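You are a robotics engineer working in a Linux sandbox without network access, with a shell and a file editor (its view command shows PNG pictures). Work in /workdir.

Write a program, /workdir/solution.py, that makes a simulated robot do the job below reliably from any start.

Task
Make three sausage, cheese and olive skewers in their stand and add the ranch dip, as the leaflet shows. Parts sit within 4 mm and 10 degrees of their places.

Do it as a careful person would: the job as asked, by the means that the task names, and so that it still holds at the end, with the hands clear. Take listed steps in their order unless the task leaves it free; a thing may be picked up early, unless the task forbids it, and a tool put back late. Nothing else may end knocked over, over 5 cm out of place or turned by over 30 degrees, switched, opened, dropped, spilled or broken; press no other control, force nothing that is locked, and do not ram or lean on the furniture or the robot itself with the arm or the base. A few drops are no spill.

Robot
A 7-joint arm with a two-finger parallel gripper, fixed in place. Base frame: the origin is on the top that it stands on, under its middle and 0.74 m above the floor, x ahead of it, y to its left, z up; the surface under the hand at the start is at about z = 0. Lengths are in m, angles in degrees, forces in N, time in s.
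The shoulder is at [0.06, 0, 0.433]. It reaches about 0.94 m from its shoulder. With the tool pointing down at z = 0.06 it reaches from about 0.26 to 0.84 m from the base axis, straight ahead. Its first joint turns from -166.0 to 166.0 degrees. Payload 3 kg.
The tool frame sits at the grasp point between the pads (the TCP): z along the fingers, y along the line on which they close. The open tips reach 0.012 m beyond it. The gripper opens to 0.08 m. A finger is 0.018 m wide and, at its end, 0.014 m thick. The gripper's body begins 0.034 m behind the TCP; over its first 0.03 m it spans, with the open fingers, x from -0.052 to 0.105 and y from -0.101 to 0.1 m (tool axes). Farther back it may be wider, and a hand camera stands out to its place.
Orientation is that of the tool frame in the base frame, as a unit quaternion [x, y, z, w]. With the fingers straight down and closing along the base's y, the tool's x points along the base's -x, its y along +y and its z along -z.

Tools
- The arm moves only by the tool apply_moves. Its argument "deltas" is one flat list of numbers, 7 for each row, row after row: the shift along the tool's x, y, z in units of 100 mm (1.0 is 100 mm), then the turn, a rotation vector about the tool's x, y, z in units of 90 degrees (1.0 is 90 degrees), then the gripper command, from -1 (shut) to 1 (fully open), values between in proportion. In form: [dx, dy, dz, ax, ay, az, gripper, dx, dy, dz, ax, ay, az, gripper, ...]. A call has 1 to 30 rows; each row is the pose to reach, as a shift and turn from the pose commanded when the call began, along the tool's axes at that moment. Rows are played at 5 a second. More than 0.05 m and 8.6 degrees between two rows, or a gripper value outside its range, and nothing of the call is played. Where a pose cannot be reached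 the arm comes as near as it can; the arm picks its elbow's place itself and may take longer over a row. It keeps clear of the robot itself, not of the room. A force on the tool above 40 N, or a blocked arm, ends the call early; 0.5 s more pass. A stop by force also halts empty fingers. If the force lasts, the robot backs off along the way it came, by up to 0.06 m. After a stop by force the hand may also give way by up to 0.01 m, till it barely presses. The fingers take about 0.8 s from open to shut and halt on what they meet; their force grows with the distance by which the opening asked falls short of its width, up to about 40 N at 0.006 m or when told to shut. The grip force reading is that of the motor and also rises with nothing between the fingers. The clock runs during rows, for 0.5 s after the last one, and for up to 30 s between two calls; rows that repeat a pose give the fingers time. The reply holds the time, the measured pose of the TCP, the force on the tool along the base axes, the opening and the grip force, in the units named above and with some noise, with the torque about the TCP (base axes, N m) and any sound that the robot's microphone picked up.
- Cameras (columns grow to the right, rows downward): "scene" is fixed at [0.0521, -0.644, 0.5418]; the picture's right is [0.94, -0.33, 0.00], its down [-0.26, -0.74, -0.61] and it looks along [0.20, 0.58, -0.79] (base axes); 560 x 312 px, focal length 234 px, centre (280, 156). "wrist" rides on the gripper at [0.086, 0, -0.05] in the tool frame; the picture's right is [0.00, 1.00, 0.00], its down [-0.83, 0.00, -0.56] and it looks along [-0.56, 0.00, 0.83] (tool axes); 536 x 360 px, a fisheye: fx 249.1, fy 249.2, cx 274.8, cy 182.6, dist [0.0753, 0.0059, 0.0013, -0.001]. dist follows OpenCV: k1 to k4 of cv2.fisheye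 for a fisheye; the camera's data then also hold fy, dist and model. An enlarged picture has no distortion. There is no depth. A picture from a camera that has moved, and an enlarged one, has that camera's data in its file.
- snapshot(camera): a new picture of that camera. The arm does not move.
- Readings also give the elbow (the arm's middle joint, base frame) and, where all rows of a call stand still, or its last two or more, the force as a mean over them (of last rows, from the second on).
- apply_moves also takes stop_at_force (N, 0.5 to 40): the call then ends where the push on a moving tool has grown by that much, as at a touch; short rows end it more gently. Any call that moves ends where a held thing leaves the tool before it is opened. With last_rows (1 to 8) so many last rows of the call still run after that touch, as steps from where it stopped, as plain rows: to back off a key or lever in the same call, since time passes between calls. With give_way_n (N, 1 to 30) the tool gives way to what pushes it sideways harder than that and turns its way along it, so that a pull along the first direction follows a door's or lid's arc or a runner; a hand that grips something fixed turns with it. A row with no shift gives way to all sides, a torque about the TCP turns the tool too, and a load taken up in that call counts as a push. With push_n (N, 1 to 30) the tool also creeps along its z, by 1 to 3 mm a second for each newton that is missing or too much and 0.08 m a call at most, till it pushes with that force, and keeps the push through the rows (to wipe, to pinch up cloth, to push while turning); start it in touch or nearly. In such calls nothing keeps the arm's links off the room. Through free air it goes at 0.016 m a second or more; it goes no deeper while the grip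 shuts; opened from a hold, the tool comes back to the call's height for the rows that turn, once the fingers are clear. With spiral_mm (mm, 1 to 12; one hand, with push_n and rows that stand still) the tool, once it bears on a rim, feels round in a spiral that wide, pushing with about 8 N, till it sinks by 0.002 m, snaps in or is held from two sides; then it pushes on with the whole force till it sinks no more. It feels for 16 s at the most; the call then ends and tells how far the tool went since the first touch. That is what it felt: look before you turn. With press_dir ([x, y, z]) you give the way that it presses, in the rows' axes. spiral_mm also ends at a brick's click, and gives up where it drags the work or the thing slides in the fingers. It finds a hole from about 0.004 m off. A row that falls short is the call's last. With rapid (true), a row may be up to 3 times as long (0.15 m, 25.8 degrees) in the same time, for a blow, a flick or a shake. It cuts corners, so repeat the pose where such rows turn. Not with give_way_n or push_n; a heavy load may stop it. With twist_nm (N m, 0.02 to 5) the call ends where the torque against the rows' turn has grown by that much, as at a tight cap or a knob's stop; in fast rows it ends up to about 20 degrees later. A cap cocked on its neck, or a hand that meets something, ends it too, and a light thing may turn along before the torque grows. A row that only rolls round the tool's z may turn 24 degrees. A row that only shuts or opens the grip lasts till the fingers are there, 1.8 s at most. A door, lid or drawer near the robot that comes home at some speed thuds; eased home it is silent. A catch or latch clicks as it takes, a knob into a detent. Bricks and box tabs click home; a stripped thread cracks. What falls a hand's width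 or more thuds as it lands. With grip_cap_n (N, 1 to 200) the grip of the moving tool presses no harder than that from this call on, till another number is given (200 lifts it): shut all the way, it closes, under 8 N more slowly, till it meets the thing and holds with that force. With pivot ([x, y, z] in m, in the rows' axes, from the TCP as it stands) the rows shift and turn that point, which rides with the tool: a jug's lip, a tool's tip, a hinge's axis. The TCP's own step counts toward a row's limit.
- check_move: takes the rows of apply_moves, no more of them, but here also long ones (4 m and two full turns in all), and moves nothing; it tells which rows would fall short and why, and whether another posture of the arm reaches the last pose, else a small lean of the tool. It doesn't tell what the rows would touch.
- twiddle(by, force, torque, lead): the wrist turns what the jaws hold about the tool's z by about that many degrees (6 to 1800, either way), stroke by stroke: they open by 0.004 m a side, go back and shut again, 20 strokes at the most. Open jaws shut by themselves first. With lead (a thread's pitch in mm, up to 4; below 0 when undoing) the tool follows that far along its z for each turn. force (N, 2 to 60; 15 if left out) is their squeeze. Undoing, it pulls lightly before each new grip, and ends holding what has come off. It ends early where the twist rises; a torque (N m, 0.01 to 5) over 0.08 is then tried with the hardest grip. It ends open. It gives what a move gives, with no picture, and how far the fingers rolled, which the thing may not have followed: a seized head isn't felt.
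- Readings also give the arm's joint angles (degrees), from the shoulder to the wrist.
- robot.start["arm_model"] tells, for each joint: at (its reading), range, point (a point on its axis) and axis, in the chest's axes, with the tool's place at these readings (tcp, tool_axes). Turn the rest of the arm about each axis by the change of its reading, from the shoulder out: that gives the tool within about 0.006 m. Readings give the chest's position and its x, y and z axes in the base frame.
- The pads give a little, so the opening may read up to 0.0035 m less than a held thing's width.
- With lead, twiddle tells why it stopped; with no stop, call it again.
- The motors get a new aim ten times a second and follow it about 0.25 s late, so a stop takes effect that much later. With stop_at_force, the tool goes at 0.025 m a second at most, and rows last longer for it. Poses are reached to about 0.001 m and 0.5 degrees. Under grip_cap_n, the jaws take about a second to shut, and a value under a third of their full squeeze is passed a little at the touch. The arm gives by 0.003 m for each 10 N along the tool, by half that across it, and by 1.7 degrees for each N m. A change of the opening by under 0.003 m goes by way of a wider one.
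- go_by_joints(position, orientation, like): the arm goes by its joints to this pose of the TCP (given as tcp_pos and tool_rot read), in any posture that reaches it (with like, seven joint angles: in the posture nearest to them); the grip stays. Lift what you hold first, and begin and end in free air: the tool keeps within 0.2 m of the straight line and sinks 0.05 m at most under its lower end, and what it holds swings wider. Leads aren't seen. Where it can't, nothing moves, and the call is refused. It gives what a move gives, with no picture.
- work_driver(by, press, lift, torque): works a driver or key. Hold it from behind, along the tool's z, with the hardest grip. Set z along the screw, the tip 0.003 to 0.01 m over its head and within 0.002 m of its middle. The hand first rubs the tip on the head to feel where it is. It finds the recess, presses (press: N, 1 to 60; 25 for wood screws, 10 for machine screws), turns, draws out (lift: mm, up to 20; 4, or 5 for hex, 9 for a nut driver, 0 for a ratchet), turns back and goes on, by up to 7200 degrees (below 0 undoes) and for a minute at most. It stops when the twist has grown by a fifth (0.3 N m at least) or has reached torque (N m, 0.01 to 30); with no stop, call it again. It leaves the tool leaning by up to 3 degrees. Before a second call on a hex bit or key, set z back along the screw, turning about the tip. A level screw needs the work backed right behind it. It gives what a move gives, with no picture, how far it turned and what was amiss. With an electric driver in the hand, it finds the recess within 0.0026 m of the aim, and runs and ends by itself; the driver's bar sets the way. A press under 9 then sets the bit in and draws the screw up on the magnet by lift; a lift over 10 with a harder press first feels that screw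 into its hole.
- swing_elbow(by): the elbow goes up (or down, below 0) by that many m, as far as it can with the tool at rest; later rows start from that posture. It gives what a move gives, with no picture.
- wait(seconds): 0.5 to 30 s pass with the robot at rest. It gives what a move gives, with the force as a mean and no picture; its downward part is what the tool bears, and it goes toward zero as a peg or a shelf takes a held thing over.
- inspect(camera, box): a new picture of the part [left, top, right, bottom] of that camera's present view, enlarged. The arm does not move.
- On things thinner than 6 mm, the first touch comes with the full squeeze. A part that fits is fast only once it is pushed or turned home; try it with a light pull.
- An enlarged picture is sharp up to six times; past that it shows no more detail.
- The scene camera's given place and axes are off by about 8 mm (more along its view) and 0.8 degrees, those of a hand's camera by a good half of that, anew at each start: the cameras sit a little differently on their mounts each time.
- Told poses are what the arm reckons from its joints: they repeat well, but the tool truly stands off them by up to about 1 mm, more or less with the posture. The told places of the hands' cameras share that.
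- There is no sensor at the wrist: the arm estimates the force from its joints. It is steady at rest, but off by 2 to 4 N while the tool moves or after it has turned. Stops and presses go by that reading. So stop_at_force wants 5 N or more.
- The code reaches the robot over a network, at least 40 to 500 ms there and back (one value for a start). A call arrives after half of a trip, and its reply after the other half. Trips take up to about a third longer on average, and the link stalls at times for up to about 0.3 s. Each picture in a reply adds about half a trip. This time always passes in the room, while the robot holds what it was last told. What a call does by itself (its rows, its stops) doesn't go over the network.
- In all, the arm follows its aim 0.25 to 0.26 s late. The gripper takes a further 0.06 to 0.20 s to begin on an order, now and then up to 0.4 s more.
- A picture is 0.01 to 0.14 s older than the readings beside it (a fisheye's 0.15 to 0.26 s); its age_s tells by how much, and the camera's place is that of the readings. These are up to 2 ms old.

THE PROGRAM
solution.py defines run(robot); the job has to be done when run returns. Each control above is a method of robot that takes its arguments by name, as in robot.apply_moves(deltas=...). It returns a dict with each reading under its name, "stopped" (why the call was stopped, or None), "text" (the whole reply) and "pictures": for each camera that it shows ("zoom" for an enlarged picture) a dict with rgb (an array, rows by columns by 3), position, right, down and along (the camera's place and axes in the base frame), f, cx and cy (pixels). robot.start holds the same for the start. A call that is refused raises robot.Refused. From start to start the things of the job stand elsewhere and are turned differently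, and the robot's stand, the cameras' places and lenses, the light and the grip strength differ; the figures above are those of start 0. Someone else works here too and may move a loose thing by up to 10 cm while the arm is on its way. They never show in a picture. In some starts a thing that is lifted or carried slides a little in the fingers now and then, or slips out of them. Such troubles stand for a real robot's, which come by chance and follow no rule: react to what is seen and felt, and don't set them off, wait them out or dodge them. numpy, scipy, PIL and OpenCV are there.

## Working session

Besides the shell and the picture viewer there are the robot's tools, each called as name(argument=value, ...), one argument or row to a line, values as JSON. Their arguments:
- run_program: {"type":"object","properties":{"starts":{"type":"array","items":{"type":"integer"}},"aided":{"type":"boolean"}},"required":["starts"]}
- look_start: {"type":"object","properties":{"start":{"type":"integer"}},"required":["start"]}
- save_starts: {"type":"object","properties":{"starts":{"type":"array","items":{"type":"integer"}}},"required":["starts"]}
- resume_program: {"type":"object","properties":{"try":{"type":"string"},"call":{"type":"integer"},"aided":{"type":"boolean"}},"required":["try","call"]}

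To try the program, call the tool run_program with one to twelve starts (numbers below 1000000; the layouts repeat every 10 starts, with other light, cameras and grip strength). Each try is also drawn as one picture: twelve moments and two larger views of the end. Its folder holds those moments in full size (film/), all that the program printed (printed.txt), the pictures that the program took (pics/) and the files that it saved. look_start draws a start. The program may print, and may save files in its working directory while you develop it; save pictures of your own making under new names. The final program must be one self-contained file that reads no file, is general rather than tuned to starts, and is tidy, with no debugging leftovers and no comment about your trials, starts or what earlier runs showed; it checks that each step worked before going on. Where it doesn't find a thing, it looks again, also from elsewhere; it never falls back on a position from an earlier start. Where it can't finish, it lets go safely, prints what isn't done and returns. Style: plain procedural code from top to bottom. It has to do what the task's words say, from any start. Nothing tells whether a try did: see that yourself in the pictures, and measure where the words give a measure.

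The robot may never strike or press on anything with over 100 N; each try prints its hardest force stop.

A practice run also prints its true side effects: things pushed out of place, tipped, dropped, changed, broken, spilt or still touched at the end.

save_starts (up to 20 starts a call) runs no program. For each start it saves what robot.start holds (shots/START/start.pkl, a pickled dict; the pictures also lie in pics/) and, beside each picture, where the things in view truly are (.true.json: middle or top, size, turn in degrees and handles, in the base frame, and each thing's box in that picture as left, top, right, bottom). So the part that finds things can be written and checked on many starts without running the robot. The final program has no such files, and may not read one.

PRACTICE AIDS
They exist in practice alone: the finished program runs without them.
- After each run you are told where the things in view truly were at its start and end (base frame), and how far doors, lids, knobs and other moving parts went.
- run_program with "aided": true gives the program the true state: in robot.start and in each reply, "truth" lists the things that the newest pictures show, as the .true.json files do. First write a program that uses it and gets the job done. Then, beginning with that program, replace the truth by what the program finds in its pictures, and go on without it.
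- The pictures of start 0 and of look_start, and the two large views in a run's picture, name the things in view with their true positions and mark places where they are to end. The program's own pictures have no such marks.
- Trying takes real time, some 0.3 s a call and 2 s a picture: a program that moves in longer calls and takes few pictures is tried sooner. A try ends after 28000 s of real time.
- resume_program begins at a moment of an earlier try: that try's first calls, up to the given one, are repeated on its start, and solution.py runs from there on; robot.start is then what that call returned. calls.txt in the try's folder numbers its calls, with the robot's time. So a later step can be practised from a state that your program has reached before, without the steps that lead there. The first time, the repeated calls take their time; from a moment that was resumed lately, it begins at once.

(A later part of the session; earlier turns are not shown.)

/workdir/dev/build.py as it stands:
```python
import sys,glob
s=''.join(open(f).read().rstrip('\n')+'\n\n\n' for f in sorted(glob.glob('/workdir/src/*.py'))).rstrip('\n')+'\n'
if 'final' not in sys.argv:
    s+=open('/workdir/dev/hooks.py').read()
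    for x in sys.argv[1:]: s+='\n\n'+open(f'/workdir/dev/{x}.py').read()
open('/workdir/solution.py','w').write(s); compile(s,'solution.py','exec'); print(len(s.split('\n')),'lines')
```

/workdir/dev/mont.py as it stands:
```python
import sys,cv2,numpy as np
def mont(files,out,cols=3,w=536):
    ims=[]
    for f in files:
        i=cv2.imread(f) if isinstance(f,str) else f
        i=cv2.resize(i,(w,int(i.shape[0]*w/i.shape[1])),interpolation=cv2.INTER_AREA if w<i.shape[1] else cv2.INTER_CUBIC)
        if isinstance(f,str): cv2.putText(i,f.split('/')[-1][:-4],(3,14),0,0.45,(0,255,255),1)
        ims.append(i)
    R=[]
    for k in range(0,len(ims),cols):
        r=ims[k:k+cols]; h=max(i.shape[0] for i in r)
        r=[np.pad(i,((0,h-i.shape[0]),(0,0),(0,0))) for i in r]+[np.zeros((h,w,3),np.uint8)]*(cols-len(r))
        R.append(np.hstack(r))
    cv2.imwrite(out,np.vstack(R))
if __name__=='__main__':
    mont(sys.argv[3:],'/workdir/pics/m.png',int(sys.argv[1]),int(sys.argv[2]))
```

```bash
cd /workdir; sed -n 1,290p src/f_task.py
```

```text
# ---------------------------------------------------------------- taking and placing

def placings(thing, held):
    """Ways to put a thing so held in a free place, as (cost, place, tool pose); food may be let go above its seat."""
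    kind, points, opening = thing.kind, obstacles(thing), SIZE[thing.kind][0] + 0.01
    tip = seat("pick", 0)[0][2] + SIZE["pick"][2] / 2
    most = tip - 0.004 - seat(kind, 0)[0][2] - SIZE[kind][2] / 2 if kind in FOOD else 0.0
    for place in free_places(kind):
        found = []
        for yaw in range(0, 360, 90 if kind == "cheese" else 15):
            for flip in (0, 180) if kind in FOOD else (0,):
                pose = chain(chain(seat(kind, place), (np.zeros(3), turn(UP * yaw) @ turn([flip, 0, 0]))), undo(held))
                if pose[1][2, 2] > 0 or kind == "pick" and not PICK_TILTS[0] < to_polar(pose)[4] < PICK_TILTS[1]:
                    continue
                low, drop = -0.001, most
                while drop - low > 0.001:
                    middle = max((low + drop) / 2, 0)
                    low, drop = (low, middle) if gaps(shifted(pose, UP * middle), opening, points).min() > 0.003 else (middle, drop)
                cost = strain([shifted(pose, UP * (drop + rise)) for rise in (0, 0.025, 0.05)], opening, points)
                if cost < np.inf:
                    found.append((cost + drop / 0.02, place, shifted(pose, UP * drop)))
        yield from islice((way for way in sorted(found, key=lambda way: way[0]) if natural(way[2]) is not None), 6)


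def has_fallen(thing):
    return thing.kind == "pick" and thing.base is None


def above_floor(pose, opening):
    """The tool's pose, raised where its finger tips would be below the table, a plate or a block."""
    tips = carry(pose, finger_tips(opening))
    return shifted(pose, UP * max(0, max(floor_height(tip) - tip[2] for tip in tips)))


def grasp_pose(thing, yaw, tilt, shy, aside=0.0):
    """The tool's pose for a grasp; shy keeps the finger tips that much higher, or nearer to a pick's point.

    With aside the hand stands that far off the thing's middle, and one finger sweeps it to the other.
    """
    axes, (width, _, height) = tool_axes(yaw, tilt), SIZE[thing.kind]
    if thing.kind == "pick":
        shaft, hole = carry(thing.pose, UP * np.c_[[height / 2 - 0.022 + shy, (REST_DEPTH - height) / 2]])
        if has_fallen(thing):
            return above_floor((shaft - axes @ PINCH, axes), 0)
        return shaft + ((hole - shaft) @ axes[:, 1]) * axes[:, 1] - axes @ PINCH, axes
    reach = (finger_tips(0) @ axes[2]).min()
    if standing(thing.pose):
        tips, ahead = (0.027 if thing.kind == "pot" else 0.005) - height / 2, 0.0
    else:
        tips, ahead = 0.003 - width / 2, -0.003
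    centre = thing.pose[0] + ahead * level(yaw) + axes @ (0, aside, -0.005)
    return np.r_[centre[:2], thing.pose[0][2] + tips + shy - reach], axes


def opening_for(thing, yaw, aside=0.0):
    if has_fallen(thing):
        return 0.013 + 0.02 * abs(thing.pose[1][:, 2] @ level(yaw + 90))
    return np.ptp(carry(thing.pose, SKINS[thing.kind]) @ level(yaw + 90)) + (0.02 if thing.base else 0.012) + 2 * abs(aside)


def fallen_strain(thing, way, points):
    """How awkward and how shallow this grasp of a fallen pick is; infinite where it cannot be made."""
    pose, axis = grasp_pose(thing, *way), thing.pose[1][:, 2]
    depth = ((thing.pose[0] - carry(pose, finger_tips(0))) @ unit(UP - axis[2] * axis)).max()
    if depth < (0.0005 if abs(way[1]) < 20 else 0.004):
        return np.inf
    cost = strain([shifted(backed(pose, back), UP * 0.003) for back in (0, 0.025, 0.05)], opening_for(thing, way[0]), points)
    cost += (1 + abs(way[1]) / 8) * (depth < 0.004) + abs(wrap(way[0] - heading(axis), period=180)) / 3
    return cost if cost < np.inf and natural(pose) is not None else np.inf


def leaning_poses(thing):
    """Poses of a pick that leans on an edge of the stand or the rest, point up, as (cost of grasping it there, pose)."""
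    points, found = obstacles(thing), []
    for block in (world.stand, world.rest):
        (length, width, height), others = SIZE[block.kind], obstacles(thing, block)
        slope = np.degrees(np.arcsin(height / LEAN_LENGTH))
        edges = [(x, -side * width / 2, 90 * side) for x in np.arange(0.015 - length / 2, length / 2, 0.03) for side in (-1, 1)]
        for x, y, inward in edges + [(-length / 2, 0, 0), (length / 2, 0, 180)]:
            edge = chain(block.pose, upright((x, y, height / 2 + 0.002), inward))
            pose = backed((edge[0], edge[1] @ turn([0, 90 - slope, 0])), LEAN_LENGTH - SIZE["pick"][2] / 2)
            shaft = carry(pose, SKINS["pick"])
            if min(cdist(shaft, others).min(), *(wall_distance(shaft, name).min() for name in world.maps)) > 0.008:
                leaning = SimpleNamespace(kind="pick", pose=pose, base=None)
                found.append((min(fallen_strain(leaning, (heading(pose[1][:, 2]), tilt, 0.002), points) for tilt in (25, 35)), pose))
    return sorted((way for way in found if way[0] < np.inf), key=lambda way: way[0])


def leanings(thing, held, poses):
    """Ways to bring a pick so held to one of these leaning poses, as (cost, tool pose)."""
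    points, ways = obstacles(thing), []
    for later, leaning in poses:
        for flip in (0, 180):
            pose = chain(chain(leaning, upright((0, 0, 0), flip)), undo(held))
            raised = above_floor(pose, 0)
            if pose[1][2, 2] < 0 and raised[0][2] < pose[0][2] + 0.004:
                ways.append((later + strain([shifted(raised, UP * rise) for rise in (0.003, 0.04)], 0.014, points), raised))
    return (way for way in sorted(ways, key=lambda way: way[0]) if way[0] < np.inf and natural(way[1]) is not None)


def held_after(thing, grasp):
    """How the thing will sit in the fingers after this grasp: between the pads, and turned flat against them."""
    position, axes = chain(undo(grasp), thing.pose)
    pinch = position - (position @ axes[:, 2]) * axes[:, 2] if thing.kind == "pick" else position
    reach = (position - pinch) @ axes[:, 2]
    if thing.kind != "cheese":
        sideways = unit(np.cross(axes[:, 2], np.cross([0, 1, 0], axes[:, 2])))
        axes = np.column_stack([np.cross(sideways, axes[:, 2]), sideways, axes[:, 2]])
    nearest = np.argmax(abs(axes[1]))
    if thing.kind != "cheese" or abs(axes[1, nearest]) > 0.99:
        axes = turn_onto(axes[:, nearest] * np.sign(axes[1, nearest]), np.array([0.0, 1.0, 0.0])) @ axes
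    return pinch * (1, 0, 1) + reach * axes[:, 2], axes


def whim(thing):
    """A chance cost that grows with each failure at this thing, so that other grasps get their turn."""
    return 4 * max(thing.failures - 1, 0) * world.random.random()


def fallen_grasps(thing):
    """Ways to grasp a fallen pick, best first: those that lead on to a socket, then to an edge, then to the table."""
    points, poses, ranked = obstacles(thing), leaning_poses(thing)[:10], []
    yaws = heading(thing.pose[1][:, 2]) + np.add.outer((0, 180), (0, 15, -15, 30, -30)).ravel()
    ways = product(yaws, (-25, -12, 0, 12, 25, 35, 45), (0.002, -0.01, -0.025, -0.045, -0.06))
    for cost, way in sorted((fallen_strain(thing, way, points), way) for way in ways)[:40]:
        if cost < np.inf:
            held = held_after(thing, grasp_pose(thing, *way))
            ahead = next(placings(thing, held), None) or (8 + next(leanings(thing, held, poses), (20,))[0],)
            ranked.append((cost + ahead[0] + whim(thing), way))
    return [way for _, way in sorted(ranked)]


def own_yaw(thing):
    return heading(thing.pose[1][:, 0 if standing(thing.pose) else 2])


def roomy_grasps(thing, turns, tilts, asides):
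    """Those of these grasps that the hand has room for and the arm can make, as (cost, way), best first."""
    points, ways = obstacles(thing), []
    for turned, tilt, aside in product(turns, tilts, asides):
        yaw = own_yaw(thing) + turned
        askew = abs(wrap(turned, period=90)) * (thing.kind == "cheese") + abs(wrap(turned, period=180)) * (not standing(thing.pose))
        for shy in (0, 0.004) if opening_for(thing, yaw, aside) < 0.084 else ():
            pose = grasp_pose(thing, yaw, tilt, shy, aside)
            cost = strain([backed(pose, back) for back in (0, 0.025, 0.05)], opening_for(thing, yaw, aside), points)
            if aside and cost < np.inf:
                cost += 100 * abs(aside) + strain([pose], opening_for(thing, yaw), points) / 4
            if cost < np.inf:
                ways.append((cost + 400 * shy + (4 + askew / 15 if askew else 0), (yaw, tilt, shy, aside)))
                if cost < 1:
                    break
    return list(islice((found for found in sorted(ways) if natural(grasp_pose(thing, *found[1])) is not None), 40))


def grasps(thing):
    """Ways to grasp the thing as (yaw, tilt, shy, aside), best first, counting how well it can then be put in its place."""
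    every, ahead, ranked = range(0, 360, 15), {}, []
    if standing(thing.pose):
        ways = roomy_grasps(thing, every, (0, 10, -10, 20, -20, 30, 40), (0,))
    else:
        ways = roomy_grasps(thing, (0, 180, -15, 15, 165, 195), (-26, -22, -17, -10), (0,))
    if thing.kind != "pick" and (len(ways) < 3 or ways[0][0] > 7):
        ways += roomy_grasps(thing, every, (-26, -13, 0, 15, 30), (0, -0.008, 0.008, -0.02, 0.02))
    for cost, way in ways:
        key = way[1:3] + (round(way[0] - own_yaw(thing)) % 90 if thing.kind == "cheese" else 0,)
        if key not in ahead and standing(thing.pose):
            held = chain(undo(grasp_pose(thing, *way[:3])), upright(thing.pose[0], own_yaw(thing)))
            ahead[key] = next(placings(thing, held), (20,))[0]
        ranked.append((cost + ahead.get(key, way[1] / 3) + whim(thing), way))
    return [way for _, way in sorted(ranked)]


def measure_again(thing):
    """Measure the thing once more, from just above it; tells whether it is still there."""
    kind, pose = thing.kind, thing.pose
    view = pick_picture(pose) if thing.base else picture(corners(kind, pose, 0.004))
    if thing.base:
        pose, _ = fit_pick(pose, thing.views + [view])
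    elif kind != "pick":
        pose, _ = fit(SHAPES[kind], pose, thing.views + [view], (0.001, 0.001, 0.002), turn_doubts(kind, pose, 2))
    pose, support = fit(SHAPES["tip" if thing.base else kind], pose, [view], (0.0007, 0.0007, 0))
    thing.pose, thing.views = pose if support > 0.25 else thing.pose, []
    return support > 0.25


def make_room(thing):
    """Push the stand or the rest a little away from a pick that lies against it, once, if there is room behind it."""
    block = min((world.stand, world.rest), key=lambda block: cdist([thing.pose[0]], carry(block.pose, SKINS[block.kind])).min())
    local, half = carry(undo(block.pose), thing.pose[0]), np.array(SIZE[block.kind]) / 2
    side = np.argmax((abs(local) - half)[:2])
    outward, by = np.sign(local[side]) * block.pose[1][:, side], PUSHED_ROOM + half[side] - abs(local[side])
    moved = carry(shifted(block.pose, -by * outward), SKINS[block.kind])
    others = obstacles(block, *(other for other in world.things if other.base is block))
    if block.pushed or not 0 < by < PUSHED_ROOM or min(cdist(moved, others).min(), *(wall_distance(moved, name).min() for name in world.maps)) < 0.003:
        return
    ways, arm.opening = [], 0
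    for yaw, tilt in product(heading(outward) + np.arange(0, 360, 90), (0, 15, 30)):
        axes = tool_axes(yaw, tilt)
        fingers = np.vstack([box_corners(*box) for box in finger_boxes(0)]) @ axes.T
        face = block.pose[0] * (1, 1, 0) + outward * (half[side] + 0.005 - (fingers @ outward).min())
        pose = face + UP * (0.01 - fingers[:, 2].min()), axes
        beyond = shifted(pose, -(by + 0.005) * outward)
        ways.append((strain([pose, shifted(pose, UP * 0.04)], 0, obstacles()) + strain([beyond], 0, others), pose, beyond))
    for cost, pose, beyond in sorted(ways, key=lambda way: way[0]):
        if cost < np.inf and travel(shifted(pose, UP * 0.04), [pose, beyond]):
            block.pushed = not feel(pose, 0.004)
            if block.pushed:
                glide([beyond], 0.003, stop_at_force=20)
                go(shifted(arm.aim, 0.004 * outward), shifted(arm.aim, 0.004 * outward + UP * 0.04), step=0.008)
                move_block(block, shifted(block.pose, -by * outward))
                find_block(block)
            return


def take(thing):
    """Grasp a thing that has just been measured, and lift it."""
    kind = thing.kind
    for way in fallen_grasps(thing) if has_fallen(thing) else grasps(thing):
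        arm.opening = min(opening_for(thing, way[0], *way[3:]), 0.08)
        if travel(backed(grasp_pose(thing, *way), 0.05), [grasp_pose(thing, *way)]):
            break
    else:
        if has_fallen(thing):
            make_room(thing)
        raise Trouble(f"there was no room to grasp the {kind}")
    if not measure_again(thing):
        raise Trouble(f"the {kind} is not where it was")
    grasp = grasp_pose(thing, *way)
    go(backed(grasp, 0.04), step=0.006)
    feel(shifted(grasp, UP * 0.003 * has_fallen(thing)), 0.004)
    if has_fallen(thing):
        feel(shifted(grasp, UP * -0.0008), 0.0005)
    beside = kind in FOOD and carry(arm.pose, finger_tips(0))[:, 2].min() < thing.pose[0][2]
    if np.linalg.norm(arm.pose[0] - grasp[0]) > 0.004 and not beside:
        go(backed(grasp, 0.05))
        raise Trouble(f"the hand met something on its way down to the {kind}")
    width, arm.squeeze = arm.opening, FULL_GRIP if kind == "pick" else GENTLE_GRIP
    grip(0)
    if not 0.4 * SIZE[kind][0] < arm.gap < 1.5 * SIZE[kind][0]:
        grip(width)
        go(backed(grasp, 0.05))
        raise Trouble(f"the fingers missed the {kind}")
    arm.load, arm.held, thing.base = thing, held_after(thing, arm.pose), None
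    if kind == "pick":
        go(shifted(arm.aim, UP * 0.045), step=0.008)
    else:
        go(backed(shifted(grasp, UP * 0.003), 0.04), step=0.012)
    measure_held()


def aligned(position):
    """The tool's pose, turned the least, that holds the load upright at this position; cheese is square with the stand."""
    axes = arm.aim[1] @ arm.held[1]
    fix = turn_onto(axes[:, 2] * np.sign(axes[2, 2]), UP)
    if arm.load.kind == "cheese":
        fix = turn(UP * wrap(heading(world.stand.pose[1][:, 0]) - heading(fix @ axes[:, 0]), period=90)) @ fix
    return position - fix @ arm.aim[1] @ arm.held[0], fix @ arm.aim[1]


def lower_end():
    """The middle of the load's lower end, in the tool's frame."""
    side = np.sign((arm.aim[1] @ arm.held[1])[2, 2])
    return carry(arm.held, -side * UP * SIZE[arm.load.kind][2] / 2)


def carry_over():
    """Carry the load over a free place; gives that place and the height above the seat at which to let go."""
    kind = arm.load.kind
    for _, place, pose in placings(arm.load, arm.held):
        middle = chain(pose, arm.held)[0]
        top = seat("pick", place)[0][2] + SIZE["pick"][2] / 2 + 0.035 if kind in FOOD else SIZE["stand"][2] + 0.025
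        if travel(shifted(pose, UP * (top + SIZE[kind][2] / 2 - middle[2])), [pose]):
            if not measure_block(world.stand):
                find_block(world.stand)
                raise Trouble("the stand is not where it was")
            return place, middle[2] - seat(kind, place)[0][2]
    raise Trouble(f"there is no room to put the {kind} in its place")


def measure_opening(name, place):
    """Measure a socket or the recess closely and shift the stand to it."""
    mouth = chain(world.stand.pose, upright((place, 0, SIZE["stand"][2] / 2)))
    pose, support = fit(SHAPES[name], mouth, [hide_food(picture(carry(mouth, 1.2 * SHAPES[name][:, :3])))], (0.001, 0.001, 0))
    if support < 0.25:
        find_block(world.stand)
        raise Trouble(f"the {name} is not where it was")
    move_block(world.stand, shifted(world.stand.pose, pose[0] - mouth[0]))


def load_height(place):
```

```bash
cd /workdir; sed -n 291,540p src/f_task.py; cat dev/hooks.py dev/x_wall.py dev/x_edge.py
```

```text
    return chain(arm.pose, arm.held)[0][2] - seat(arm.load.kind, place)[0][2]


def let_go(opening):
    thing, arm.load = arm.load, None
    thing.pose = chain(arm.pose, arm.held)
    grip(opening)
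    return thing


def insert_pick():
    """Lower the pick into a socket; where it meets the stand instead, measure it anew and try close by."""
    place, _ = carry_over()
    measure_opening("socket", place)
    measure_held()
    if (arm.aim[1] @ arm.held[1])[2, 2] < 0:
        raise Trouble("the pick is held point down")
    for aside in PECKS:
        mouth = seat("pick", place)[0] + UP * SOCKET_DEPTH + turn(UP * heading(arm.aim[1][:, 1])) @ (*aside, 0)
        if not feel(aligned(mouth + UP * 0.004), 0.004):
            settle(aligned(mouth + UP * 0.004), lower_end())
            feel(shifted(arm.aim, UP * -(load_height(place) + 0.002)), 0.0015)
        if load_height(place) < SOCKET_DEPTH - 0.008:
            return place
        arm.held = backed(arm.held, load_height(place) - SOCKET_DEPTH)
        go(shifted(arm.aim, UP * 0.025), step=0.008)
        measure_held_pick((0,))
    raise Trouble("the pick did not go into the socket")


def thread():
    """Lower the food over the point of a pick and on down to its seat."""
    kind = arm.load.kind
    place, drop = carry_over()
    pick, home = placed("pick", place), aligned(seat(kind, place)[0])
    tip, views = carry(pick.pose, UP * SIZE["pick"][2] / 2), []
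    for side in (-0.03, 0.03):
        if travel((tip - home[1] @ (0.012, side, 0.058), home[1])):
            views.append(pick_picture(seat("pick", place)))
    pose, support = fit_pick(seat("pick", place), views or [pick_picture(seat("pick", place))])
    if support < 0.25:
        find_block(world.stand)
        raise Trouble("the pick could not be made out")
    pick.pose, tip = pose, carry(pose, UP * SIZE["pick"][2] / 2)
    go(shifted(aligned(tip), UP * (SIZE[kind][2] / 2 + 0.015)))
    measure_held()
    aside = (-0.0015, 0, 0, 0.0015)[arm.load.misses % 4] * level(heading(arm.aim[1][:, 1]) - 90)
    settle(aligned(tip + aside + UP * (SIZE[kind][2] / 2 + 0.004)), lower_end())
    before, home = arm.aim, aligned(seat(kind, place)[0] + UP * drop)
    if feel(shifted(before, UP * -0.015), 0.0015):
        go(shifted(before, UP * 0.02), step=0.008)
        raise Trouble(f"the {kind} did not go onto the pick")
    if not feel(shifted(home, UP * min(0.008, arm.aim[0][2] - home[0][2])), 0.003):
        feel(home)
    return place


def lower_pot():
    place, _ = carry_over()
    measure_opening("recess", place)
    measure_held()
    home = aligned(seat("pot", place)[0])
    settle(shifted(home, UP * (RECESS_DEPTH + 0.003)), lower_end())
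    feel(shifted(arm.aim, UP * -(load_height(place) + 0.0005)))
    if load_height(place) > 0.004:
        raise Trouble("the pot did not go into the recess")
    return place


def fit_seated(kind, place):
    """The pose of a thing of this kind in this place, seen from where the hand is, or None."""
    pose = seat(kind, place)
    if kind == "pick":
        pose, support = fit_pick(pose, [pick_picture(pose)])
        return pose if support > 0.33 and angle_between(pose[1][:, 2], UP) < 5 else None
    pose, support = fit(SHAPES[kind], pose, [picture(corners(kind, pose, 0.004))], (0.0015, 0.0015, 0.001), (1, 1, 6 * (kind == "cheese")))
    return pose if support > 0.28 else None


def look_at_seat(kind, place):
    look_at(seat(kind, place)[0], 0.17, wrap(to_polar(arm.aim)[3] + 70, 45), 5)
    if not measure_block(world.stand):
        find_block(world.stand)
    return fit_seated(kind, place)


def take_as_placed(thing, place, pose):
    if pose is not None:
        thing.pose, thing.base, thing.place = pose, world.stand, place
    return pose is not None


def deliver():
    """Put the load in a free place, let go, draw back and see that it is there."""
    kind = arm.load.kind
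    arm.load.misses += 1
    place = insert_pick() if kind == "pick" else lower_pot() if kind == "pot" else thread()
    thing = let_go(arm.gap + 0.01)
    thing.pose, thing.failures = seat(kind, place), -1
    go(shifted(arm.aim, UP * 0.06), step=0.012)
    if not take_as_placed(thing, place, fit_seated(kind, place) or look_at_seat(kind, place)):
        raise Trouble(f"the {kind} is not in its place")


def fell_into_place(kind):
    """Look from two sides whether a thing that was lost right over a free place has come to sit in it."""
    for thing in loose(kind):
        for place in free_places(kind):
            if thing.failures < 0 and apart(thing.pose[0], seat(kind, place)[0]) < 0.015:
                if take_as_placed(thing, place, look_at_seat(kind, place) and look_at_seat(kind, place)):
                    return True
    return False


def table_spots(thing, held):
    """Ways to put a thing so held on a free spot as (cost, tool pose): a pick level, others as upright as there is room for."""
    kind, points, ways = thing.kind, obstacles(), []
    least = max(SIZE[kind]) / 2 + 0.025
    spots = [SHOULDER * (1, 1, 0) + radius * level(azimuth) for radius in (0.26, 0.32, 0.38, 0.44, 0.5)
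             for azimuth in np.arange(world.azimuths[0], world.azimuths[-1], 10)]
    rooms = [min(np.hypot(*(points - spot)[:, :2].T).min(), *(wall_distance(spot, name) for name in world.maps)) for spot in spots]
    spots = [(4 * np.exp((least - room) / 0.025) + apart(spot, arm.pose[0]), spot) for spot, room in zip(spots, rooms) if room > least]
    spots = sorted(spots, key=lambda spot: spot[0])[:10]
    if kind in FOOD:
        spots += [(1, carry(world.rest.pose, (x, 0, SIZE["rest"][2] / 2))) for x in (-0.02, 0.02)]
    under = np.vstack([carry(held, SHAPES[kind][:, :3]), finger_tips(arm.gap)])
    slopes = {tilt: abs(90 - angle_between(tool_axes(0, tilt) @ held[1][:, 2], UP)) for tilt in range(-25, 61, 5)}
    leans = {tilt: 4 * slope if kind == "pick" else 90 - slope for tilt, slope in slopes.items()}
    for tilt, lean in leans.items():
        for awkward, spot in spots if lean < min(leans.values()) + 40 else ():
            for yaw in range(-90, 181, 30):
                axes = tool_axes(heading(spot - SHOULDER) + yaw, tilt)
                pose = spot - (axes @ held[0]) * (1, 1, 0) - UP * (under @ axes[2]).min(), axes
                cost = strain([shifted(pose, UP * rise) for rise in (0.001, 0.04)], arm.gap + 0.012, points)
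                ways.append((cost + lean / 3 + awkward, pose))
    return sorted((way for way in ways if way[0] < np.inf), key=lambda way: way[0])


def set_down():
    """Put the load down so that it can be grasped afresh."""
    thing = arm.load
    ways = list(leanings(thing, arm.held, leaning_poses(thing))) if thing.kind == "pick" else []
    for _, pose in ways[:8] + table_spots(thing, arm.held)[:15]:
        if travel(shifted(pose, UP * 0.04), [pose]):
            if not feel(shifted(pose, UP * 0.008), 0.005):
                feel(shifted(pose, UP * -0.0005), 0.0015)
            let_go(arm.gap + 0.012).failures = -1
            go(shifted(backed(arm.aim, 0.02), UP * 0.01), shifted(backed(arm.aim, 0.02), UP * 0.05), step=0.008)
            return
    raise Trouble(f"there is no room to put the {thing.kind} down")


# ---------------------------------------------------------------- the job

def begin(robot):
    arm.robot, arm.load, arm.opening, arm.squeeze = robot, None, 0.08, GENTLE_GRIP
    read_model(robot.start)
    note(robot.wait(seconds=0.5))
    arm.aim, arm.lens = arm.pose, robot.snapshot(camera="wrist")["pictures"]["wrist"]
    arm.told_mount = chain(undo(arm.pose), told_pose(arm.lens))
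    world.random, world.things = np.random.default_rng(0), []
    world.maps = {name: np.ones((1, 1)) for name in ("tall", "low", "flat")}


def prepare():
    """Survey the table, calibrate the camera and list the things."""
    arm.mount, arm.slack = arm.told_mount, 0.005
    views = survey()
    if not calibrate():
        raise Trouble("the camera could not be calibrated on the stand")
    arm.slack = 0.0012
    spot_all(views, ("rest",))
    world.things.append(world.stand)
    if world.rest is None:
        raise Trouble("the pick rest was not found")


def add_one(kind):
    """Get one more thing of this kind into its place; one that is badly held for that is put down and grasped afresh."""
    for _ in range(4):
        straighten(25)
        if arm.load is None:
            if fell_into_place(kind):
                return
            take(find_pick() if kind == "pick" else find_piece(kind))
        thing = arm.load
        if thing.misses < 4 and (kind not in FOOD or standing(thing.pose)) and any(placings(thing, arm.held)):
            deliver()
            return
        thing.misses = 0
        set_down()
    raise Trouble(f"no good hold of the {kind} was found")


def review():
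    """Look over the finished stand; an olive or the pot that is not there counts as loose again."""
    look_at(world.stand.pose[0] + UP * 0.04, 0.26, None, 10)
    if not measure_block(world.stand):
        find_block(world.stand)
    for thing in [placed("olive", place) for place in SOCKETS] + [placed("pot", RECESS)]:
        if thing and not (fit_seated(thing.kind, thing.place) or look_at_seat(thing.kind, thing.place)):
            thing.place, thing.base, thing.failures = None, None, -1


def withdraw():
    """Put down what is still held and take the hand well clear."""
    if arm.load:
        set_down()
    go(shifted(arm.aim, UP * max(0.25 - arm.aim[0][2], 0)))


def persist(step, *arguments, tries):
    """Do a step; after what goes wrong, draw the hand up from between the things and try again."""
    for attempt in range(tries):
        try:
            if attempt and arm.pose[0][2] < 0.14:
                glide([shifted(arm.aim, UP * 0.04)], 0.008, stop_at_force=15)
            if attempt:
                straighten(15)
            step(*arguments)
            return True
        except (Trouble, arm.robot.Refused) as why:
            print(f"Trouble: {why}.")
    return False


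def still_to_do():
    return [kind for kind in ORDER for _ in free_places(kind)]


def run(robot):
    begin(robot)
    going = persist(prepare, tries=4)
    for _ in range(len(still_to_do()) + 4):
        if going and still_to_do():
            going = persist(add_one, still_to_do()[0], tries=14)
            if not still_to_do():
                persist(review, tries=2)
    persist(withdraw, tries=3)
    print(f"Not in place: {', '.join(still_to_do())}." if still_to_do() else "The three skewers and the dip are in the stand.")


# ======== development hooks (not part of the final program)
import time as _time, pickle as _pickle, os as _os, traceback as _tb
_H = SimpleNamespace(n=0, truth={}, fits=[], t0=_time.process_time(), clock=0, last=None, joints=None, pic=0)
_NAMES = {'tip': 'steel pick', 'sausage': 'sausage slice', 'cheese': 'cheese cube', 'olive': 'green olive', 'pot': 'ranch pot', 'stand': 'skewer stand', 'rest': 'pick rest', 'pick': 'steel pick', 'ends': 'steel pick'}


def _log(*a):
    with open('log.txt', 'a') as f: _print(f'[{_H.n} {_H.clock:.0f}s]', *a, file=f)


import builtins as _b
_print = _b.print


def print(*a):
    _log('PRINT', *a); _print(_H.n, *a)


class _Robot:
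    def __init__(self, robot):
        self.r = robot; self.Refused = robot.Refused; self.start = robot.start if 'arm_model' in robot.start else _pickle.load(open('/workdir/shots/0/start.pkl', 'rb'))

    def __getattr__(self, name):
        def call(**kw):
            _H.n += 1
            try:
                r = getattr(self.r, name)(**kw)
            except Exception as e:
                _log('REFUSED', name, str(e)[:200]); raise
            _H.clock = r.get('clock', _H.clock)
            if 'joint angles' in r: _H.joints = r['joint angles']
            for p in (r.get('pictures') or {}).values():
                p['call'] = _H.n; p['pic'] = _H.pic; _H.pic += 1; p['truth'] = r.get('truth')
            if name == 'go_by_joints': _log('  BY JOINTS', np.round(kw['like']), r['joint angles'], np.round(kw['position'], 3))
            if r.get('stopped'): _log('  stop:', r['stopped'][:70], r.get('tcp_pos'), 'F', r.get('force'), 'gap', r.get('finger_gap'))
            if name == 'check_move' and 'fall short' in r['text']: _log('  check:', r['text'][:160].replace('\n', ' '), _H.joints)
            for l in r.get('text', '').split('\n'):
                if l.lower().startswith(('sound', 'heard')): _log('  ', l)
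            return r
        return call


_fit0 = fit


def fit(shape, pose, views, shift, tilt=(0, 0, 0), pivot=(0, 0, 0), in_hand=False, rounds=12, frame=np.eye(3)):
    out = _fit0(shape, pose, views, shift, tilt, pivot, in_hand, rounds, frame)
    kind = [k for k, v in SHAPES.items() if v is shape]
    kind = kind[0] if kind else '?'
    caller = _tb.extract_stack()[-2].name
    if caller not in ('spot_block',) and not (np.size(shift) == 1 and shift == 0):
        _H.fits.append(dict(kind=kind, pose=pose, out=out, shift=shift, tilt=tilt, pivot=pivot, in_hand=in_hand, rounds=rounds, mount=arm.mount, slack=arm.slack, caller=caller,
                            views=[{k: v[k] for k in v if k not in ('rgb', 'edges', 'free', 'tones')} for v in views]))
        w = chain(views[-1]['tool'], out[0]) if in_hand else out[0]
        e = ''
        T = [t for t in views[-1].get('truth') or [] if t['name'] == _NAMES.get(kind)]
        if T:
            t = min(T, key=lambda t: np.linalg.norm(w[0] - t['centre']))
            e = f"err {np.round((w[0] - t['centre']) * 1000, 1)} true yaw {t['yaw']} tilt {t['tilt']}"
        _H.last = f'fit#{len(_H.fits) - 1} s={out[1]:.2f} t {angle_between(w[1][:, 2], UP):.1f} ' + e; _H.fits[-1]['text'] = _H.last
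        if caller not in ('measure_fallen', 'fitted') and not (caller == 'measure_held' and rounds == 14) and caller not in ('<listcomp>', '<genexpr>', 'calibrate') and not (caller == 'measure_piece' and np.size(shift) == 3) and not (caller == 'fit_pick' and rounds == 16):
            _log(f"fit#{len(_H.fits) - 1} {caller} {kind}{' hand' if in_hand else ''} s={out[1]:.2f} at {np.round(out[0][0], 4)} d={np.linalg.norm(out[0][0] - pose[0]) * 1000:.1f} yaw {heading(w[1][:, 0]):.0f} tilt {angle_between(w[1][:, 2], UP):.1f}", e)
    return out


def _wrap(name, after=None):
    f = globals()[name]

    def g(*a, **k):
        out = f(*a, **k)
        if after: after(out, *a)
        return out
    globals()[name] = g


_best = lambda n: ' | '.join(max(fs, key=lambda f: f['out'][1])['text'] for fs in (_H.fits[-n:-n // 2], _H.fits[-n // 2:]))
_P = lambda pose: np.round(to_polar(pose), 3).tolist()
_wrap('calibrate', lambda out: _log('calibrated', out, np.round((arm.mount[0] - arm.told_mount[0]) * 1000, 1), np.round(turn_vector(arm.told_mount, arm.mount), 2)))
_wrap('grasps', lambda out, t: _log('GRASPS', t.kind, np.round(t.pose[0], 3), len(out), np.round(out[:2], 3).tolist()))
_wrap('fallen_grasps', lambda out, t: _log('FALLEN GRASPS', np.round(t.pose[0], 3), 'axis', np.round(t.pose[1][:, 2], 2), len(out), np.round(out[:2], 3).tolist()))
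_wrap('spot_fallen', lambda out, *a: _log('SPOT FALLEN', [np.round(o[0], 3).tolist() for o in out]))
_wrap('measure_fallen', lambda out, *a: _log('FALLEN', out and (np.round(out[0], 4), round(angle_between(out[1][:, 2], UP))), _best(16)))
_wrap('set_down', lambda out: _log('SET DOWN', _P(arm.pose)))
_wrap('measure_held_pick', lambda out, *a: _log('HELD', np.round(carry(arm.held, UP * -0.0525), 4), _H.last))
_wrap('carry_over', lambda out: _log('OVER', np.round(out, 4), _P(arm.pose), _H.joints))
_wrap('settle', lambda out, pose, point: _log('settle miss', np.round((carry(arm.pose, point) - carry(pose, point)) * 1000, 1)))
_wrap('take', lambda out, t: _log('TOOK', t.kind, _P(arm.pose), _H.joints, arm.gap))
_wrap('let_go', lambda out, o: _log('LET GO', out.kind, np.round(out.pose[0], 4), 'tcp z', round(arm.pose[0][2], 4)))
_wrap('prepare', lambda out: _log('things', [(t.kind, *np.round(t.pose[0][:2], 3).tolist()) for t in world.things]))
_run0 = run


def run(robot):
    try:
        _run0(_Robot(robot))
    finally:
        _log('cpu', round(_time.process_time() - _H.t0), 'joints', _H.joints)
        _pickle.dump(dict(fits=_H.fits, maps={k: v.astype(np.float16) for k, v in getattr(world, 'maps', {}).items()}, mount=arm.mount, told=arm.told_mount), open('fits.pkl', 'wb'))
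# ---- dev: let the first pick fall along the stand's wall and the last along the rest's
_W = SimpleNamespace(done=[])
_deliver0 = deliver
ORDER = ('pick',)
review = lambda: None


def deliver():
    n = len(free_places('pick'))
    if arm.load.kind == 'pick' and n in (3, 1) and n not in _W.done:
        _W.done.append(n)
        block = world.stand if n == 3 else world.rest
        half, pts, ways = np.array(SIZE[block.kind]) / 2, obstacles(), []
        for side in (-1, 1):
            for end in (-1, 1):
                foot = carry(block.pose, (end * 0.05, side * (half[1] + 0.006), 0.003 - half[2]))
                along = -end * block.pose[1][:, 0]
                if cdist([foot + along * s for s in np.linspace(0, 0.11, 12)], obstacles(block)).min() < 0.015: continue
                axis = unit(UP + 0.3 * along)
                for yaw in (0, 180):
                    axes = turn_onto(UP, axis) @ turn(UP * (heading(along) + yaw)) @ turn(UP * -heading((arm.held[1].T @ [1, 0, 0])))
                    pose = chain((foot + axis * 0.0525, axes), undo(arm.held))
                    ways.append((strain([pose], 0.03, pts), pose))
        for cost, pose in sorted(ways, key=lambda w: w[0]):
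            if cost < np.inf and travel(shifted(pose, UP * 0.05), [pose]):
                go(pose, step=0.006)
                thing = let_go(0.014); thing.failures = -1
                thing.pose = upright(np.r_[thing.pose[0][:2], 0.01])
                go(shifted(arm.aim, UP * 0.05))
                _log('INJECTED WALL DROP')
                raise Trouble('injected')
    _deliver0()


_wrap('make_room', lambda out, t: _log('MAKE ROOM', world.stand.pushed, world.rest.pushed))
# ---- dev: leave the first piece of each food aslant on a plate's edge
_E = SimpleNamespace(done=[])
_deliver1 = deliver


def deliver():
    kind = arm.load.kind
    n = (kind, len(free_places(kind)))
    if kind in FOOD and n[1] in (3, 2) and n not in _E.done:
        _E.done.append(n)
        pts = obstacles(); ways = []
        want = 0.003 if n[1] == 3 else 0.006
        cells = np.argwhere(abs(world.maps['flat'] - want) < 0.002) * CELL - MAP_HALF
        for c in cells[world.random.permutation(len(cells))[:60]]:
            spot = np.r_[c, PLATE_HEIGHT + SIZE[kind][2] / 2 + 0.001]
            if cdist([spot], pts).min() < 0.05 or wall_distance(spot) < 0.1: continue
            for yaw in (-45, 0, 45, 90):
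                pose = chain(upright(spot, heading(spot - SHOULDER) + yaw - heading(arm.held[1].T @ [-1, 0, 0])), undo(arm.held))
                if pose[1][2, 2] > 0: continue
                ways.append((strain([pose], 0.045, pts) + apart(spot, arm.pose[0]), pose))
        for cost, pose in sorted(ways, key=lambda w: w[0])[:10]:
            if cost < np.inf and travel(shifted(pose, UP * 0.04), [pose]):
                go(pose, step=0.006)
                thing = let_go(arm.gap + 0.025); thing.failures = -1
                go(shifted(arm.aim, UP * 0.05))
                _log('INJECTED EDGE', kind, np.round(thing.pose[0], 3))
                raise Trouble('injected')
    _deliver1()
```

```bash
cd /workdir; cp -r src dev/src_024; python3 dev/build.py final; wc -l solution.py; python3 -c "import ast;ast.parse(open('solution.py').read())"; python3 -m pyflakes solution.py 2>&1 | head
```

```text
1801 lines
1800 solution.py
python3.13: No module named pyflakes
```

run_program(
  starts=[51,52,53,55],
)

```text
start 51: the program ran to its end; ended at 886 s after 435 calls; force stops 0; side effects: none; picture: runs/025_start51/film.png
truly, at the start (base frame, m): skewer stand middle [0.456, 0.004, 0.015], turned -45.0 degrees; sausage slice middle [0.221, 0.049, 0.015], turned -38.0 degrees; cheese cube middle [0.368, -0.004, 0.01], turned -29.0 degrees; green olive middle [0.492, -0.262, 0.012], turned -114.0 degrees; sausage slice middle [0.472, 0.131, 0.008], turned -59.0 degrees; cheese cube middle [0.381, 0.231, 0.01], turned 73.0 degrees; green olive middle [0.386, -0.091, 0.012], turned -8.0 degrees; sausage slice middle [0.423, 0.174, 0.008], turned 90.0 degrees; cheese cube middle [0.582, 0.053, 0.01], turned 145.0 degrees; green olive middle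 [0.594, -0.015, 0.012], turned 21.0 degrees; ranch pot middle [0.432, -0.212, 0.02], turned -149.0 degrees; skewer leaflet middle [0.639, 0.186, 0.133], turned -45.0 degrees; brass thumb screw middle [0.262, 0.297, 0.024], turned 135.0 degrees; lifting knob middle [0.219, 0.255, 0.023], turned 135.0 degrees; long tasting plate middle [0.268, 0.115, 0.004], turned -51.0 degrees; lever grip middle [0.176, 0.315, 0.019], turned -45.0 degrees
truly, at the end (base frame, m): skewer stand middle [0.456, 0.004, 0.015], turned -45.0 degrees; sausage slice middle [0.474, -0.015, 0.038], turned -23.0 degrees; cheese cube middle [0.395, 0.064, 0.056], turned -44.0 degrees; green olive middle [0.396, 0.064, 0.078], turned 20.0 degrees; steel pick middle [0.474, -0.014, 0.061], turned -47.0 degrees; sausage slice middle [0.396, 0.064, 0.038], turned -63.0 degrees; cheese cube middle [0.474, -0.015, 0.056], turned -45.0 degrees; green olive middle [0.473, -0.015, 0.078], turned -111.0 degrees; steel pick middle [0.435, 0.025, 0.061], turned -29.0 degrees; sausage slice middle [0.435, 0.025, 0.038], turned 53.0 degrees; cheese cube middle [0.435, 0.025, 0.056], turned -134.0 degrees; green olive middle [0.435, 0.025, 0.078], turned 97.0 degrees; steel pick middle [0.396, 0.064, 0.061], turned 29.0 degrees; ranch pot middle [0.515, -0.055, 0.028], turned -150.0 degrees; pick rest middle [0.305, -0.123, 0.013], turned -56.0 degrees; long tasting plate middle [0.268, 0.115, 0.004], turned -51.0 degrees
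Trouble: the olive is not where it was.
The three skewers and the dip are in the stand.

start 52: the program ran to its end; ended at 956 s after 516 calls; force stops 0; side effects: none; picture: runs/025_start52/film.png
truly, at the start (base frame, m): skewer stand middle [0.387, -0.317, 0.015], turned -90.0 degrees; sausage slice middle [0.14, -0.171, 0.008], turned 16.0 degrees; cheese cube middle [0.295, -0.351, 0.01], turned -64.0 degrees; green olive middle [0.128, -0.312, 0.012], turned 88.0 degrees; steel pick middle [0.195, -0.274, 0.058], turned -97.0 degrees; sausage slice middle [0.251, -0.111, 0.015], turned -129.0 degrees; cheese cube middle [0.256, -0.434, 0.01], turned 72.0 degrees; green olive middle [0.434, -0.48, 0.019], turned -174.0 degrees; steel pick middle [0.19, -0.313, 0.058], turned -97.0 degrees; sausage slice middle [0.293, -0.279, 0.008], turned -5.0 degrees; cheese cube middle [0.267, -0.163, 0.017], turned -176.0 degrees; green olive middle [0.393, -0.459, 0.01], turned 3.0 degrees; steel pick middle [0.185, -0.353, 0.058], turned -97.0 degrees; ranch pot middle [0.273, -0.601, 0.02], turned -125.0 degrees; pick rest middle [0.192, -0.313, 0.013], turned -97.0 degrees; narrow tasting plate middle [0.34, -0.512, 0.004], turned -90.0 degrees
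truly, at the end (base frame, m): skewer stand middle [0.386, -0.317, 0.015], turned -90.0 degrees; sausage slice middle [0.386, -0.342, 0.038], turned -107.0 degrees; cheese cube middle [0.386, -0.231, 0.056], turned 179.0 degrees; green olive middle [0.383, -0.342, 0.078], turned 133.0 degrees; steel pick middle [0.385, -0.342, 0.061], turned 162.0 degrees; sausage slice middle [0.386, -0.287, 0.038], turned 53.0 degrees; cheese cube middle [0.385, -0.342, 0.056], turned 180.0 degrees; green olive middle [0.385, -0.284, 0.078], turned 110.0 degrees; sausage slice middle [0.386, -0.232, 0.038], turned -51.0 degrees; cheese cube middle [0.385, -0.286, 0.056], turned -178.0 degrees; green olive middle [0.386, -0.232, 0.078], turned -127.0 degrees; steel pick middle [0.386, -0.232, 0.061], turned 0.0 degrees; ranch pot middle [0.386, -0.399, 0.028], turned 129.0 degrees; skewer leaflet middle [0.57, -0.297, 0.133], turned -92.0 degrees; pick rest middle [0.19, -0.312, 0.013], turned -98.0 degrees; narrow tasting plate middle [0.34, -0.512, 0.004], turned -90.0 degrees
The three skewers and the dip are in the stand.

start 53: the program ran to its end; ended at 2881 s after 2154 calls; force stops 0; side effects: none; picture: runs/025_start53/film.png
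truly, at the start (base frame, m): skewer stand middle [0.441, 0.045, 0.015], turned 50.0 degrees; sausage slice middle [0.241, 0.024, 0.015], turned -77.0 degrees; cheese cube middle [0.544, -0.059, 0.01], turned -79.0 degrees; green olive middle [0.482, -0.336, 0.012], turned -126.0 degrees; steel pick middle [0.291, -0.098, 0.058], turned -30.0 degrees; sausage slice middle [0.42, 0.185, 0.008], turned -148.0 degrees; cheese cube middle [0.566, -0.018, 0.01], turned -168.0 degrees; green olive middle [0.499, -0.014, 0.012], turned -146.0 degrees; steel pick middle [0.325, -0.118, 0.058], turned -30.0 degrees; sausage slice middle [0.376, 0.13, 0.015], turned 158.0 degrees; cheese cube middle [0.283, 0.089, 0.017], turned 100.0 degrees; green olive middle [0.507, -0.106, 0.012], turned 168.0 degrees; steel pick middle [0.36, -0.138, 0.058], turned -30.0 degrees; ranch pot middle [0.354, -0.254, 0.02], turned 26.0 degrees; pick rest middle [0.326, -0.117, 0.013], turned -30.0 degrees; narrow tasting plate middle [0.602, -0.122, 0.004], turned -45.0 degrees
truly, at the end (base frame, m): skewer stand middle [0.441, 0.045, 0.015], turned 50.0 degrees; sausage slice middle [0.422, 0.021, 0.038], turned 148.0 degrees; cheese cube middle [0.422, 0.021, 0.076], turned -127.0 degrees; green olive middle [0.482, -0.336, 0.012], turned -126.0 degrees; steel pick middle [0.458, 0.064, 0.061], turned -24.0 degrees; sausage slice middle [0.457, 0.064, 0.038], turned 172.0 degrees; cheese cube middle [0.388, -0.021, 0.056], turned 141.0 degrees; green olive middle [0.499, -0.014, 0.012], turned -146.0 degrees; steel pick middle [0.422, 0.021, 0.061], turned 49.0 degrees; sausage slice middle [0.387, -0.02, 0.038], turned -110.0 degrees; cheese cube middle [0.422, 0.021, 0.056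], turned 91.0 degrees; green olive middle [0.507, -0.106, 0.012], turned 168.0 degrees; steel pick middle [0.388, -0.02, 0.061], turned -3.0 degrees; ranch pot middle [0.354, -0.254, 0.02], turned 26.0 degrees; long tasting plate middle [0.289, 0.087, 0.004], turned -53.0 degrees; skewer leaflet middle [0.639, 0.186, 0.133], turned -45.0 degrees
Trouble: the sausage left the fingers.
Trouble: the sausage could not be made out in the fingers.
Trouble: the sausage could not be made out in the fingers.
Trouble: the cheese is not in its place.
Trouble: the cheese is not in its place.
Trouble: no cheese could be made out.
Trouble: no cheese could be made out.
Trouble: no cheese could be made out.
Trouble: no cheese could be made out.
Trouble: no cheese could be made out.
Trouble: no cheese could be made out.
Trouble: no cheese could be made out.
Trouble: no cheese could be made out.
Trouble: no cheese could be made out.
Trouble: no cheese could be made out.
Trouble: no cheese could be made out.
Trouble: no cheese could be made out.
Not in place: cheese, cheese, olive, olive, olive, pot.

start 55: the program ran to its end; ended at 788 s after 429 calls; force stops 0; side effects: none; picture: runs/025_start55/film.png
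truly, at the start (base frame, m): skewer stand middle [0.329, -0.29, 0.015], turned -87.0 degrees; sausage slice middle [0.348, -0.06, 0.015], turned 122.0 degrees; cheese cube middle [0.351, -0.131, 0.01], turned 158.0 degrees; green olive middle [0.432, -0.539, 0.012], turned -58.0 degrees; steel pick middle [0.195, -0.233, 0.058], turned -96.0 degrees; sausage slice middle [0.441, -0.195, 0.008], turned 36.0 degrees; cheese cube middle [0.232, -0.378, 0.01], turned 178.0 degrees; green olive middle [0.128, -0.184, 0.012], turned 83.0 degrees; steel pick middle [0.19, -0.273, 0.058], turned -96.0 degrees; sausage slice middle [0.465, -0.008, 0.008], turned 156.0 degrees; cheese cube middle [0.445, -0.12, 0.01], turned 157.0 degrees; green olive middle [0.085, -0.285, 0.012], turned 123.0 degrees; steel pick middle [0.186, -0.313, 0.058], turned -96.0 degrees; ranch pot middle [0.434, -0.38, 0.02], turned -118.0 degrees; narrow tasting plate middle [0.34, -0.462, 0.004], turned -90.0 degrees; pick rest middle [0.192, -0.273, 0.013], turned -96.0 degrees
truly, at the end (base frame, m): skewer stand middle [0.329, -0.29, 0.015], turned -87.0 degrees; sausage slice middle [0.328, -0.259, 0.038], turned 26.0 degrees; cheese cube middle [0.328, -0.258, 0.056], turned -174.0 degrees; green olive middle [0.331, -0.315, 0.078], turned -57.0 degrees; steel pick middle [0.33, -0.315, 0.061], turned -98.0 degrees; sausage slice middle [0.325, -0.206, 0.038], turned 98.0 degrees; cheese cube middle [0.326, -0.206, 0.056], turned 1.0 degrees; green olive middle [0.325, -0.205, 0.078], turned 55.0 degrees; steel pick middle [0.329, -0.258, 0.061], turned -55.0 degrees; sausage slice middle [0.331, -0.315, 0.038], turned 26.0 degrees; cheese cube middle [0.33, -0.315, 0.056], turned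 -88.0 degrees; green olive middle [0.329, -0.258, 0.078], turned 23.0 degrees; steel pick middle [0.325, -0.205, 0.061], turned -31.0 degrees; ranch pot middle [0.333, -0.373, 0.028], turned -70.0 degrees; pick rest middle [0.193, -0.272, 0.013], turned -95.0 degrees; narrow tasting plate middle [0.34, -0.462, 0.004], turned -90.0 degrees
The three skewers and the dip are in the stand.
```

```bash
cd /workdir; ls runs/025_start53 | head; ls runs/025_start53/pics | wc -l; cat runs/025_start53/printed.txt | head -30; sed -n 1,5p runs/025_start53/calls.txt; cat dev/ov.py; cat dev/lg.sh
```

```text
calls.txt
film
film.png
pics
printed.txt
solution.py
1386
Trouble: the sausage left the fingers.
Trouble: the sausage could not be made out in the fingers.
Trouble: the sausage could not be made out in the fingers.
Trouble: the cheese is not in its place.
Trouble: the cheese is not in its place.
Trouble: no cheese could be made out.
Trouble: no cheese could be made out.
Trouble: no cheese could be made out.
Trouble: no cheese could be made out.
Trouble: no cheese could be made out.
Trouble: no cheese could be made out.
Trouble: no cheese could be made out.
Trouble: no cheese could be made out.
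Trouble: no cheese could be made out.
Trouble: no cheese could be made out.
Trouble: no cheese could be made out.
Trouble: no cheese could be made out.
Not in place: cheese, cheese, olive, olive, olive, pot.
1 1.1 s wait
2 1.2 s snapshot
3 1.5 s check_move
4 6.3 s apply_moves
5 6.5 s snapshot
"""overlay: python3 dev/ov.py RUN cols width fit# ...  (-> pics/m.png)"""
import sys,pickle,glob,cv2,numpy as np
sys.path.insert(0,'/workdir/dev')
from mont import mont
exec(''.join(open(f).read()+'\n' for f in sorted(glob.glob('/workdir/src/*.py'))))
world.random=np.random.default_rng(0)
def loadrun(run):
    d=glob.glob(f'/workdir/runs/{run}')[0]; return d,pickle.load(open(d+'/fits.pkl','rb'))
import json,functools
@functools.cache
def index(d): return [(f[:-4]+'png',json.load(open(f))) for f in sorted(glob.glob(d+'/pics/*.json')) if not f.endswith('true.json') and 'scene' not in f and '/000_' not in f]
def picfile(d,v):
    c=[(k,f) for k,(f,j) in enumerate(index(d)) if np.allclose(j['position'],v['position'],atol=1e-5) and abs(j['f']-v['f'])<1e-3 and abs(j['cx']-v['cx'])+abs(j['cy']-v['cy'])<1e-3]
    return min(c,key=lambda t:abs(t[0]-v.get('pic',0)))[1]
def getviews(d,F):
    arm.mount,arm.slack=F['mount'],F['slack']; V=[]
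    for v in F['views']:
        f=picfile(d,v); V.append(dict(v,rgb=cv2.imread(f)[...,::-1].copy()))
    return V
def draw(v,shape,pose,in_hand=False,label='',im=None,col=(0,255,0)):
    if im is None: im=v['rgb'][...,::-1].copy()
    cam=arm.mount if in_hand else camera_pose(v)
    pts,_,_=outline(shape,pose,v,cam)
    for p in project(v,carry(pose,pts),cam): cv2.circle(im,tuple((p*16).astype(int)),14,col,-1,cv2.LINE_AA,4)
    cv2.putText(im,label,(3,18),0,0.6,(0,255,255),2); return im
if __name__=='__main__':
    d,P=loadrun(sys.argv[1]); out=[]
    for k in sys.argv[4:]:
        F=P['fits'][int(k)]
        for v in getviews(d,F): out.append(draw(v,SHAPES[F['kind']],F['out'][0],F['in_hand'],f"#{k} c{v['call']} {F['out'][1]:.2f}"))
    mont(out,'/workdir/pics/m.png',int(sys.argv[2]),int(sys.argv[3]))
#!/bin/bash
# lg.sh RUN from to [width] [exclude regex]
awk -v a=$2 -v b=$3 '{n=substr($1,2)+0; if ((n>=a&&n<=b)) print}' /workdir/runs/$1/log.txt | grep -Ev "${5:-^$}" | sed 's/the force on the tool changed by as much as was aske*d*/force/; s/stopped in //; s/measure_/m_/; s/  */ /g; s/^\[\([0-9]*\) [0-9]*s\]/\1/; s/true yaw [-0-9.]* //; s/ yaw -*[0-9]* tilt/ t/' | cut -c1-${4:-150}
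```

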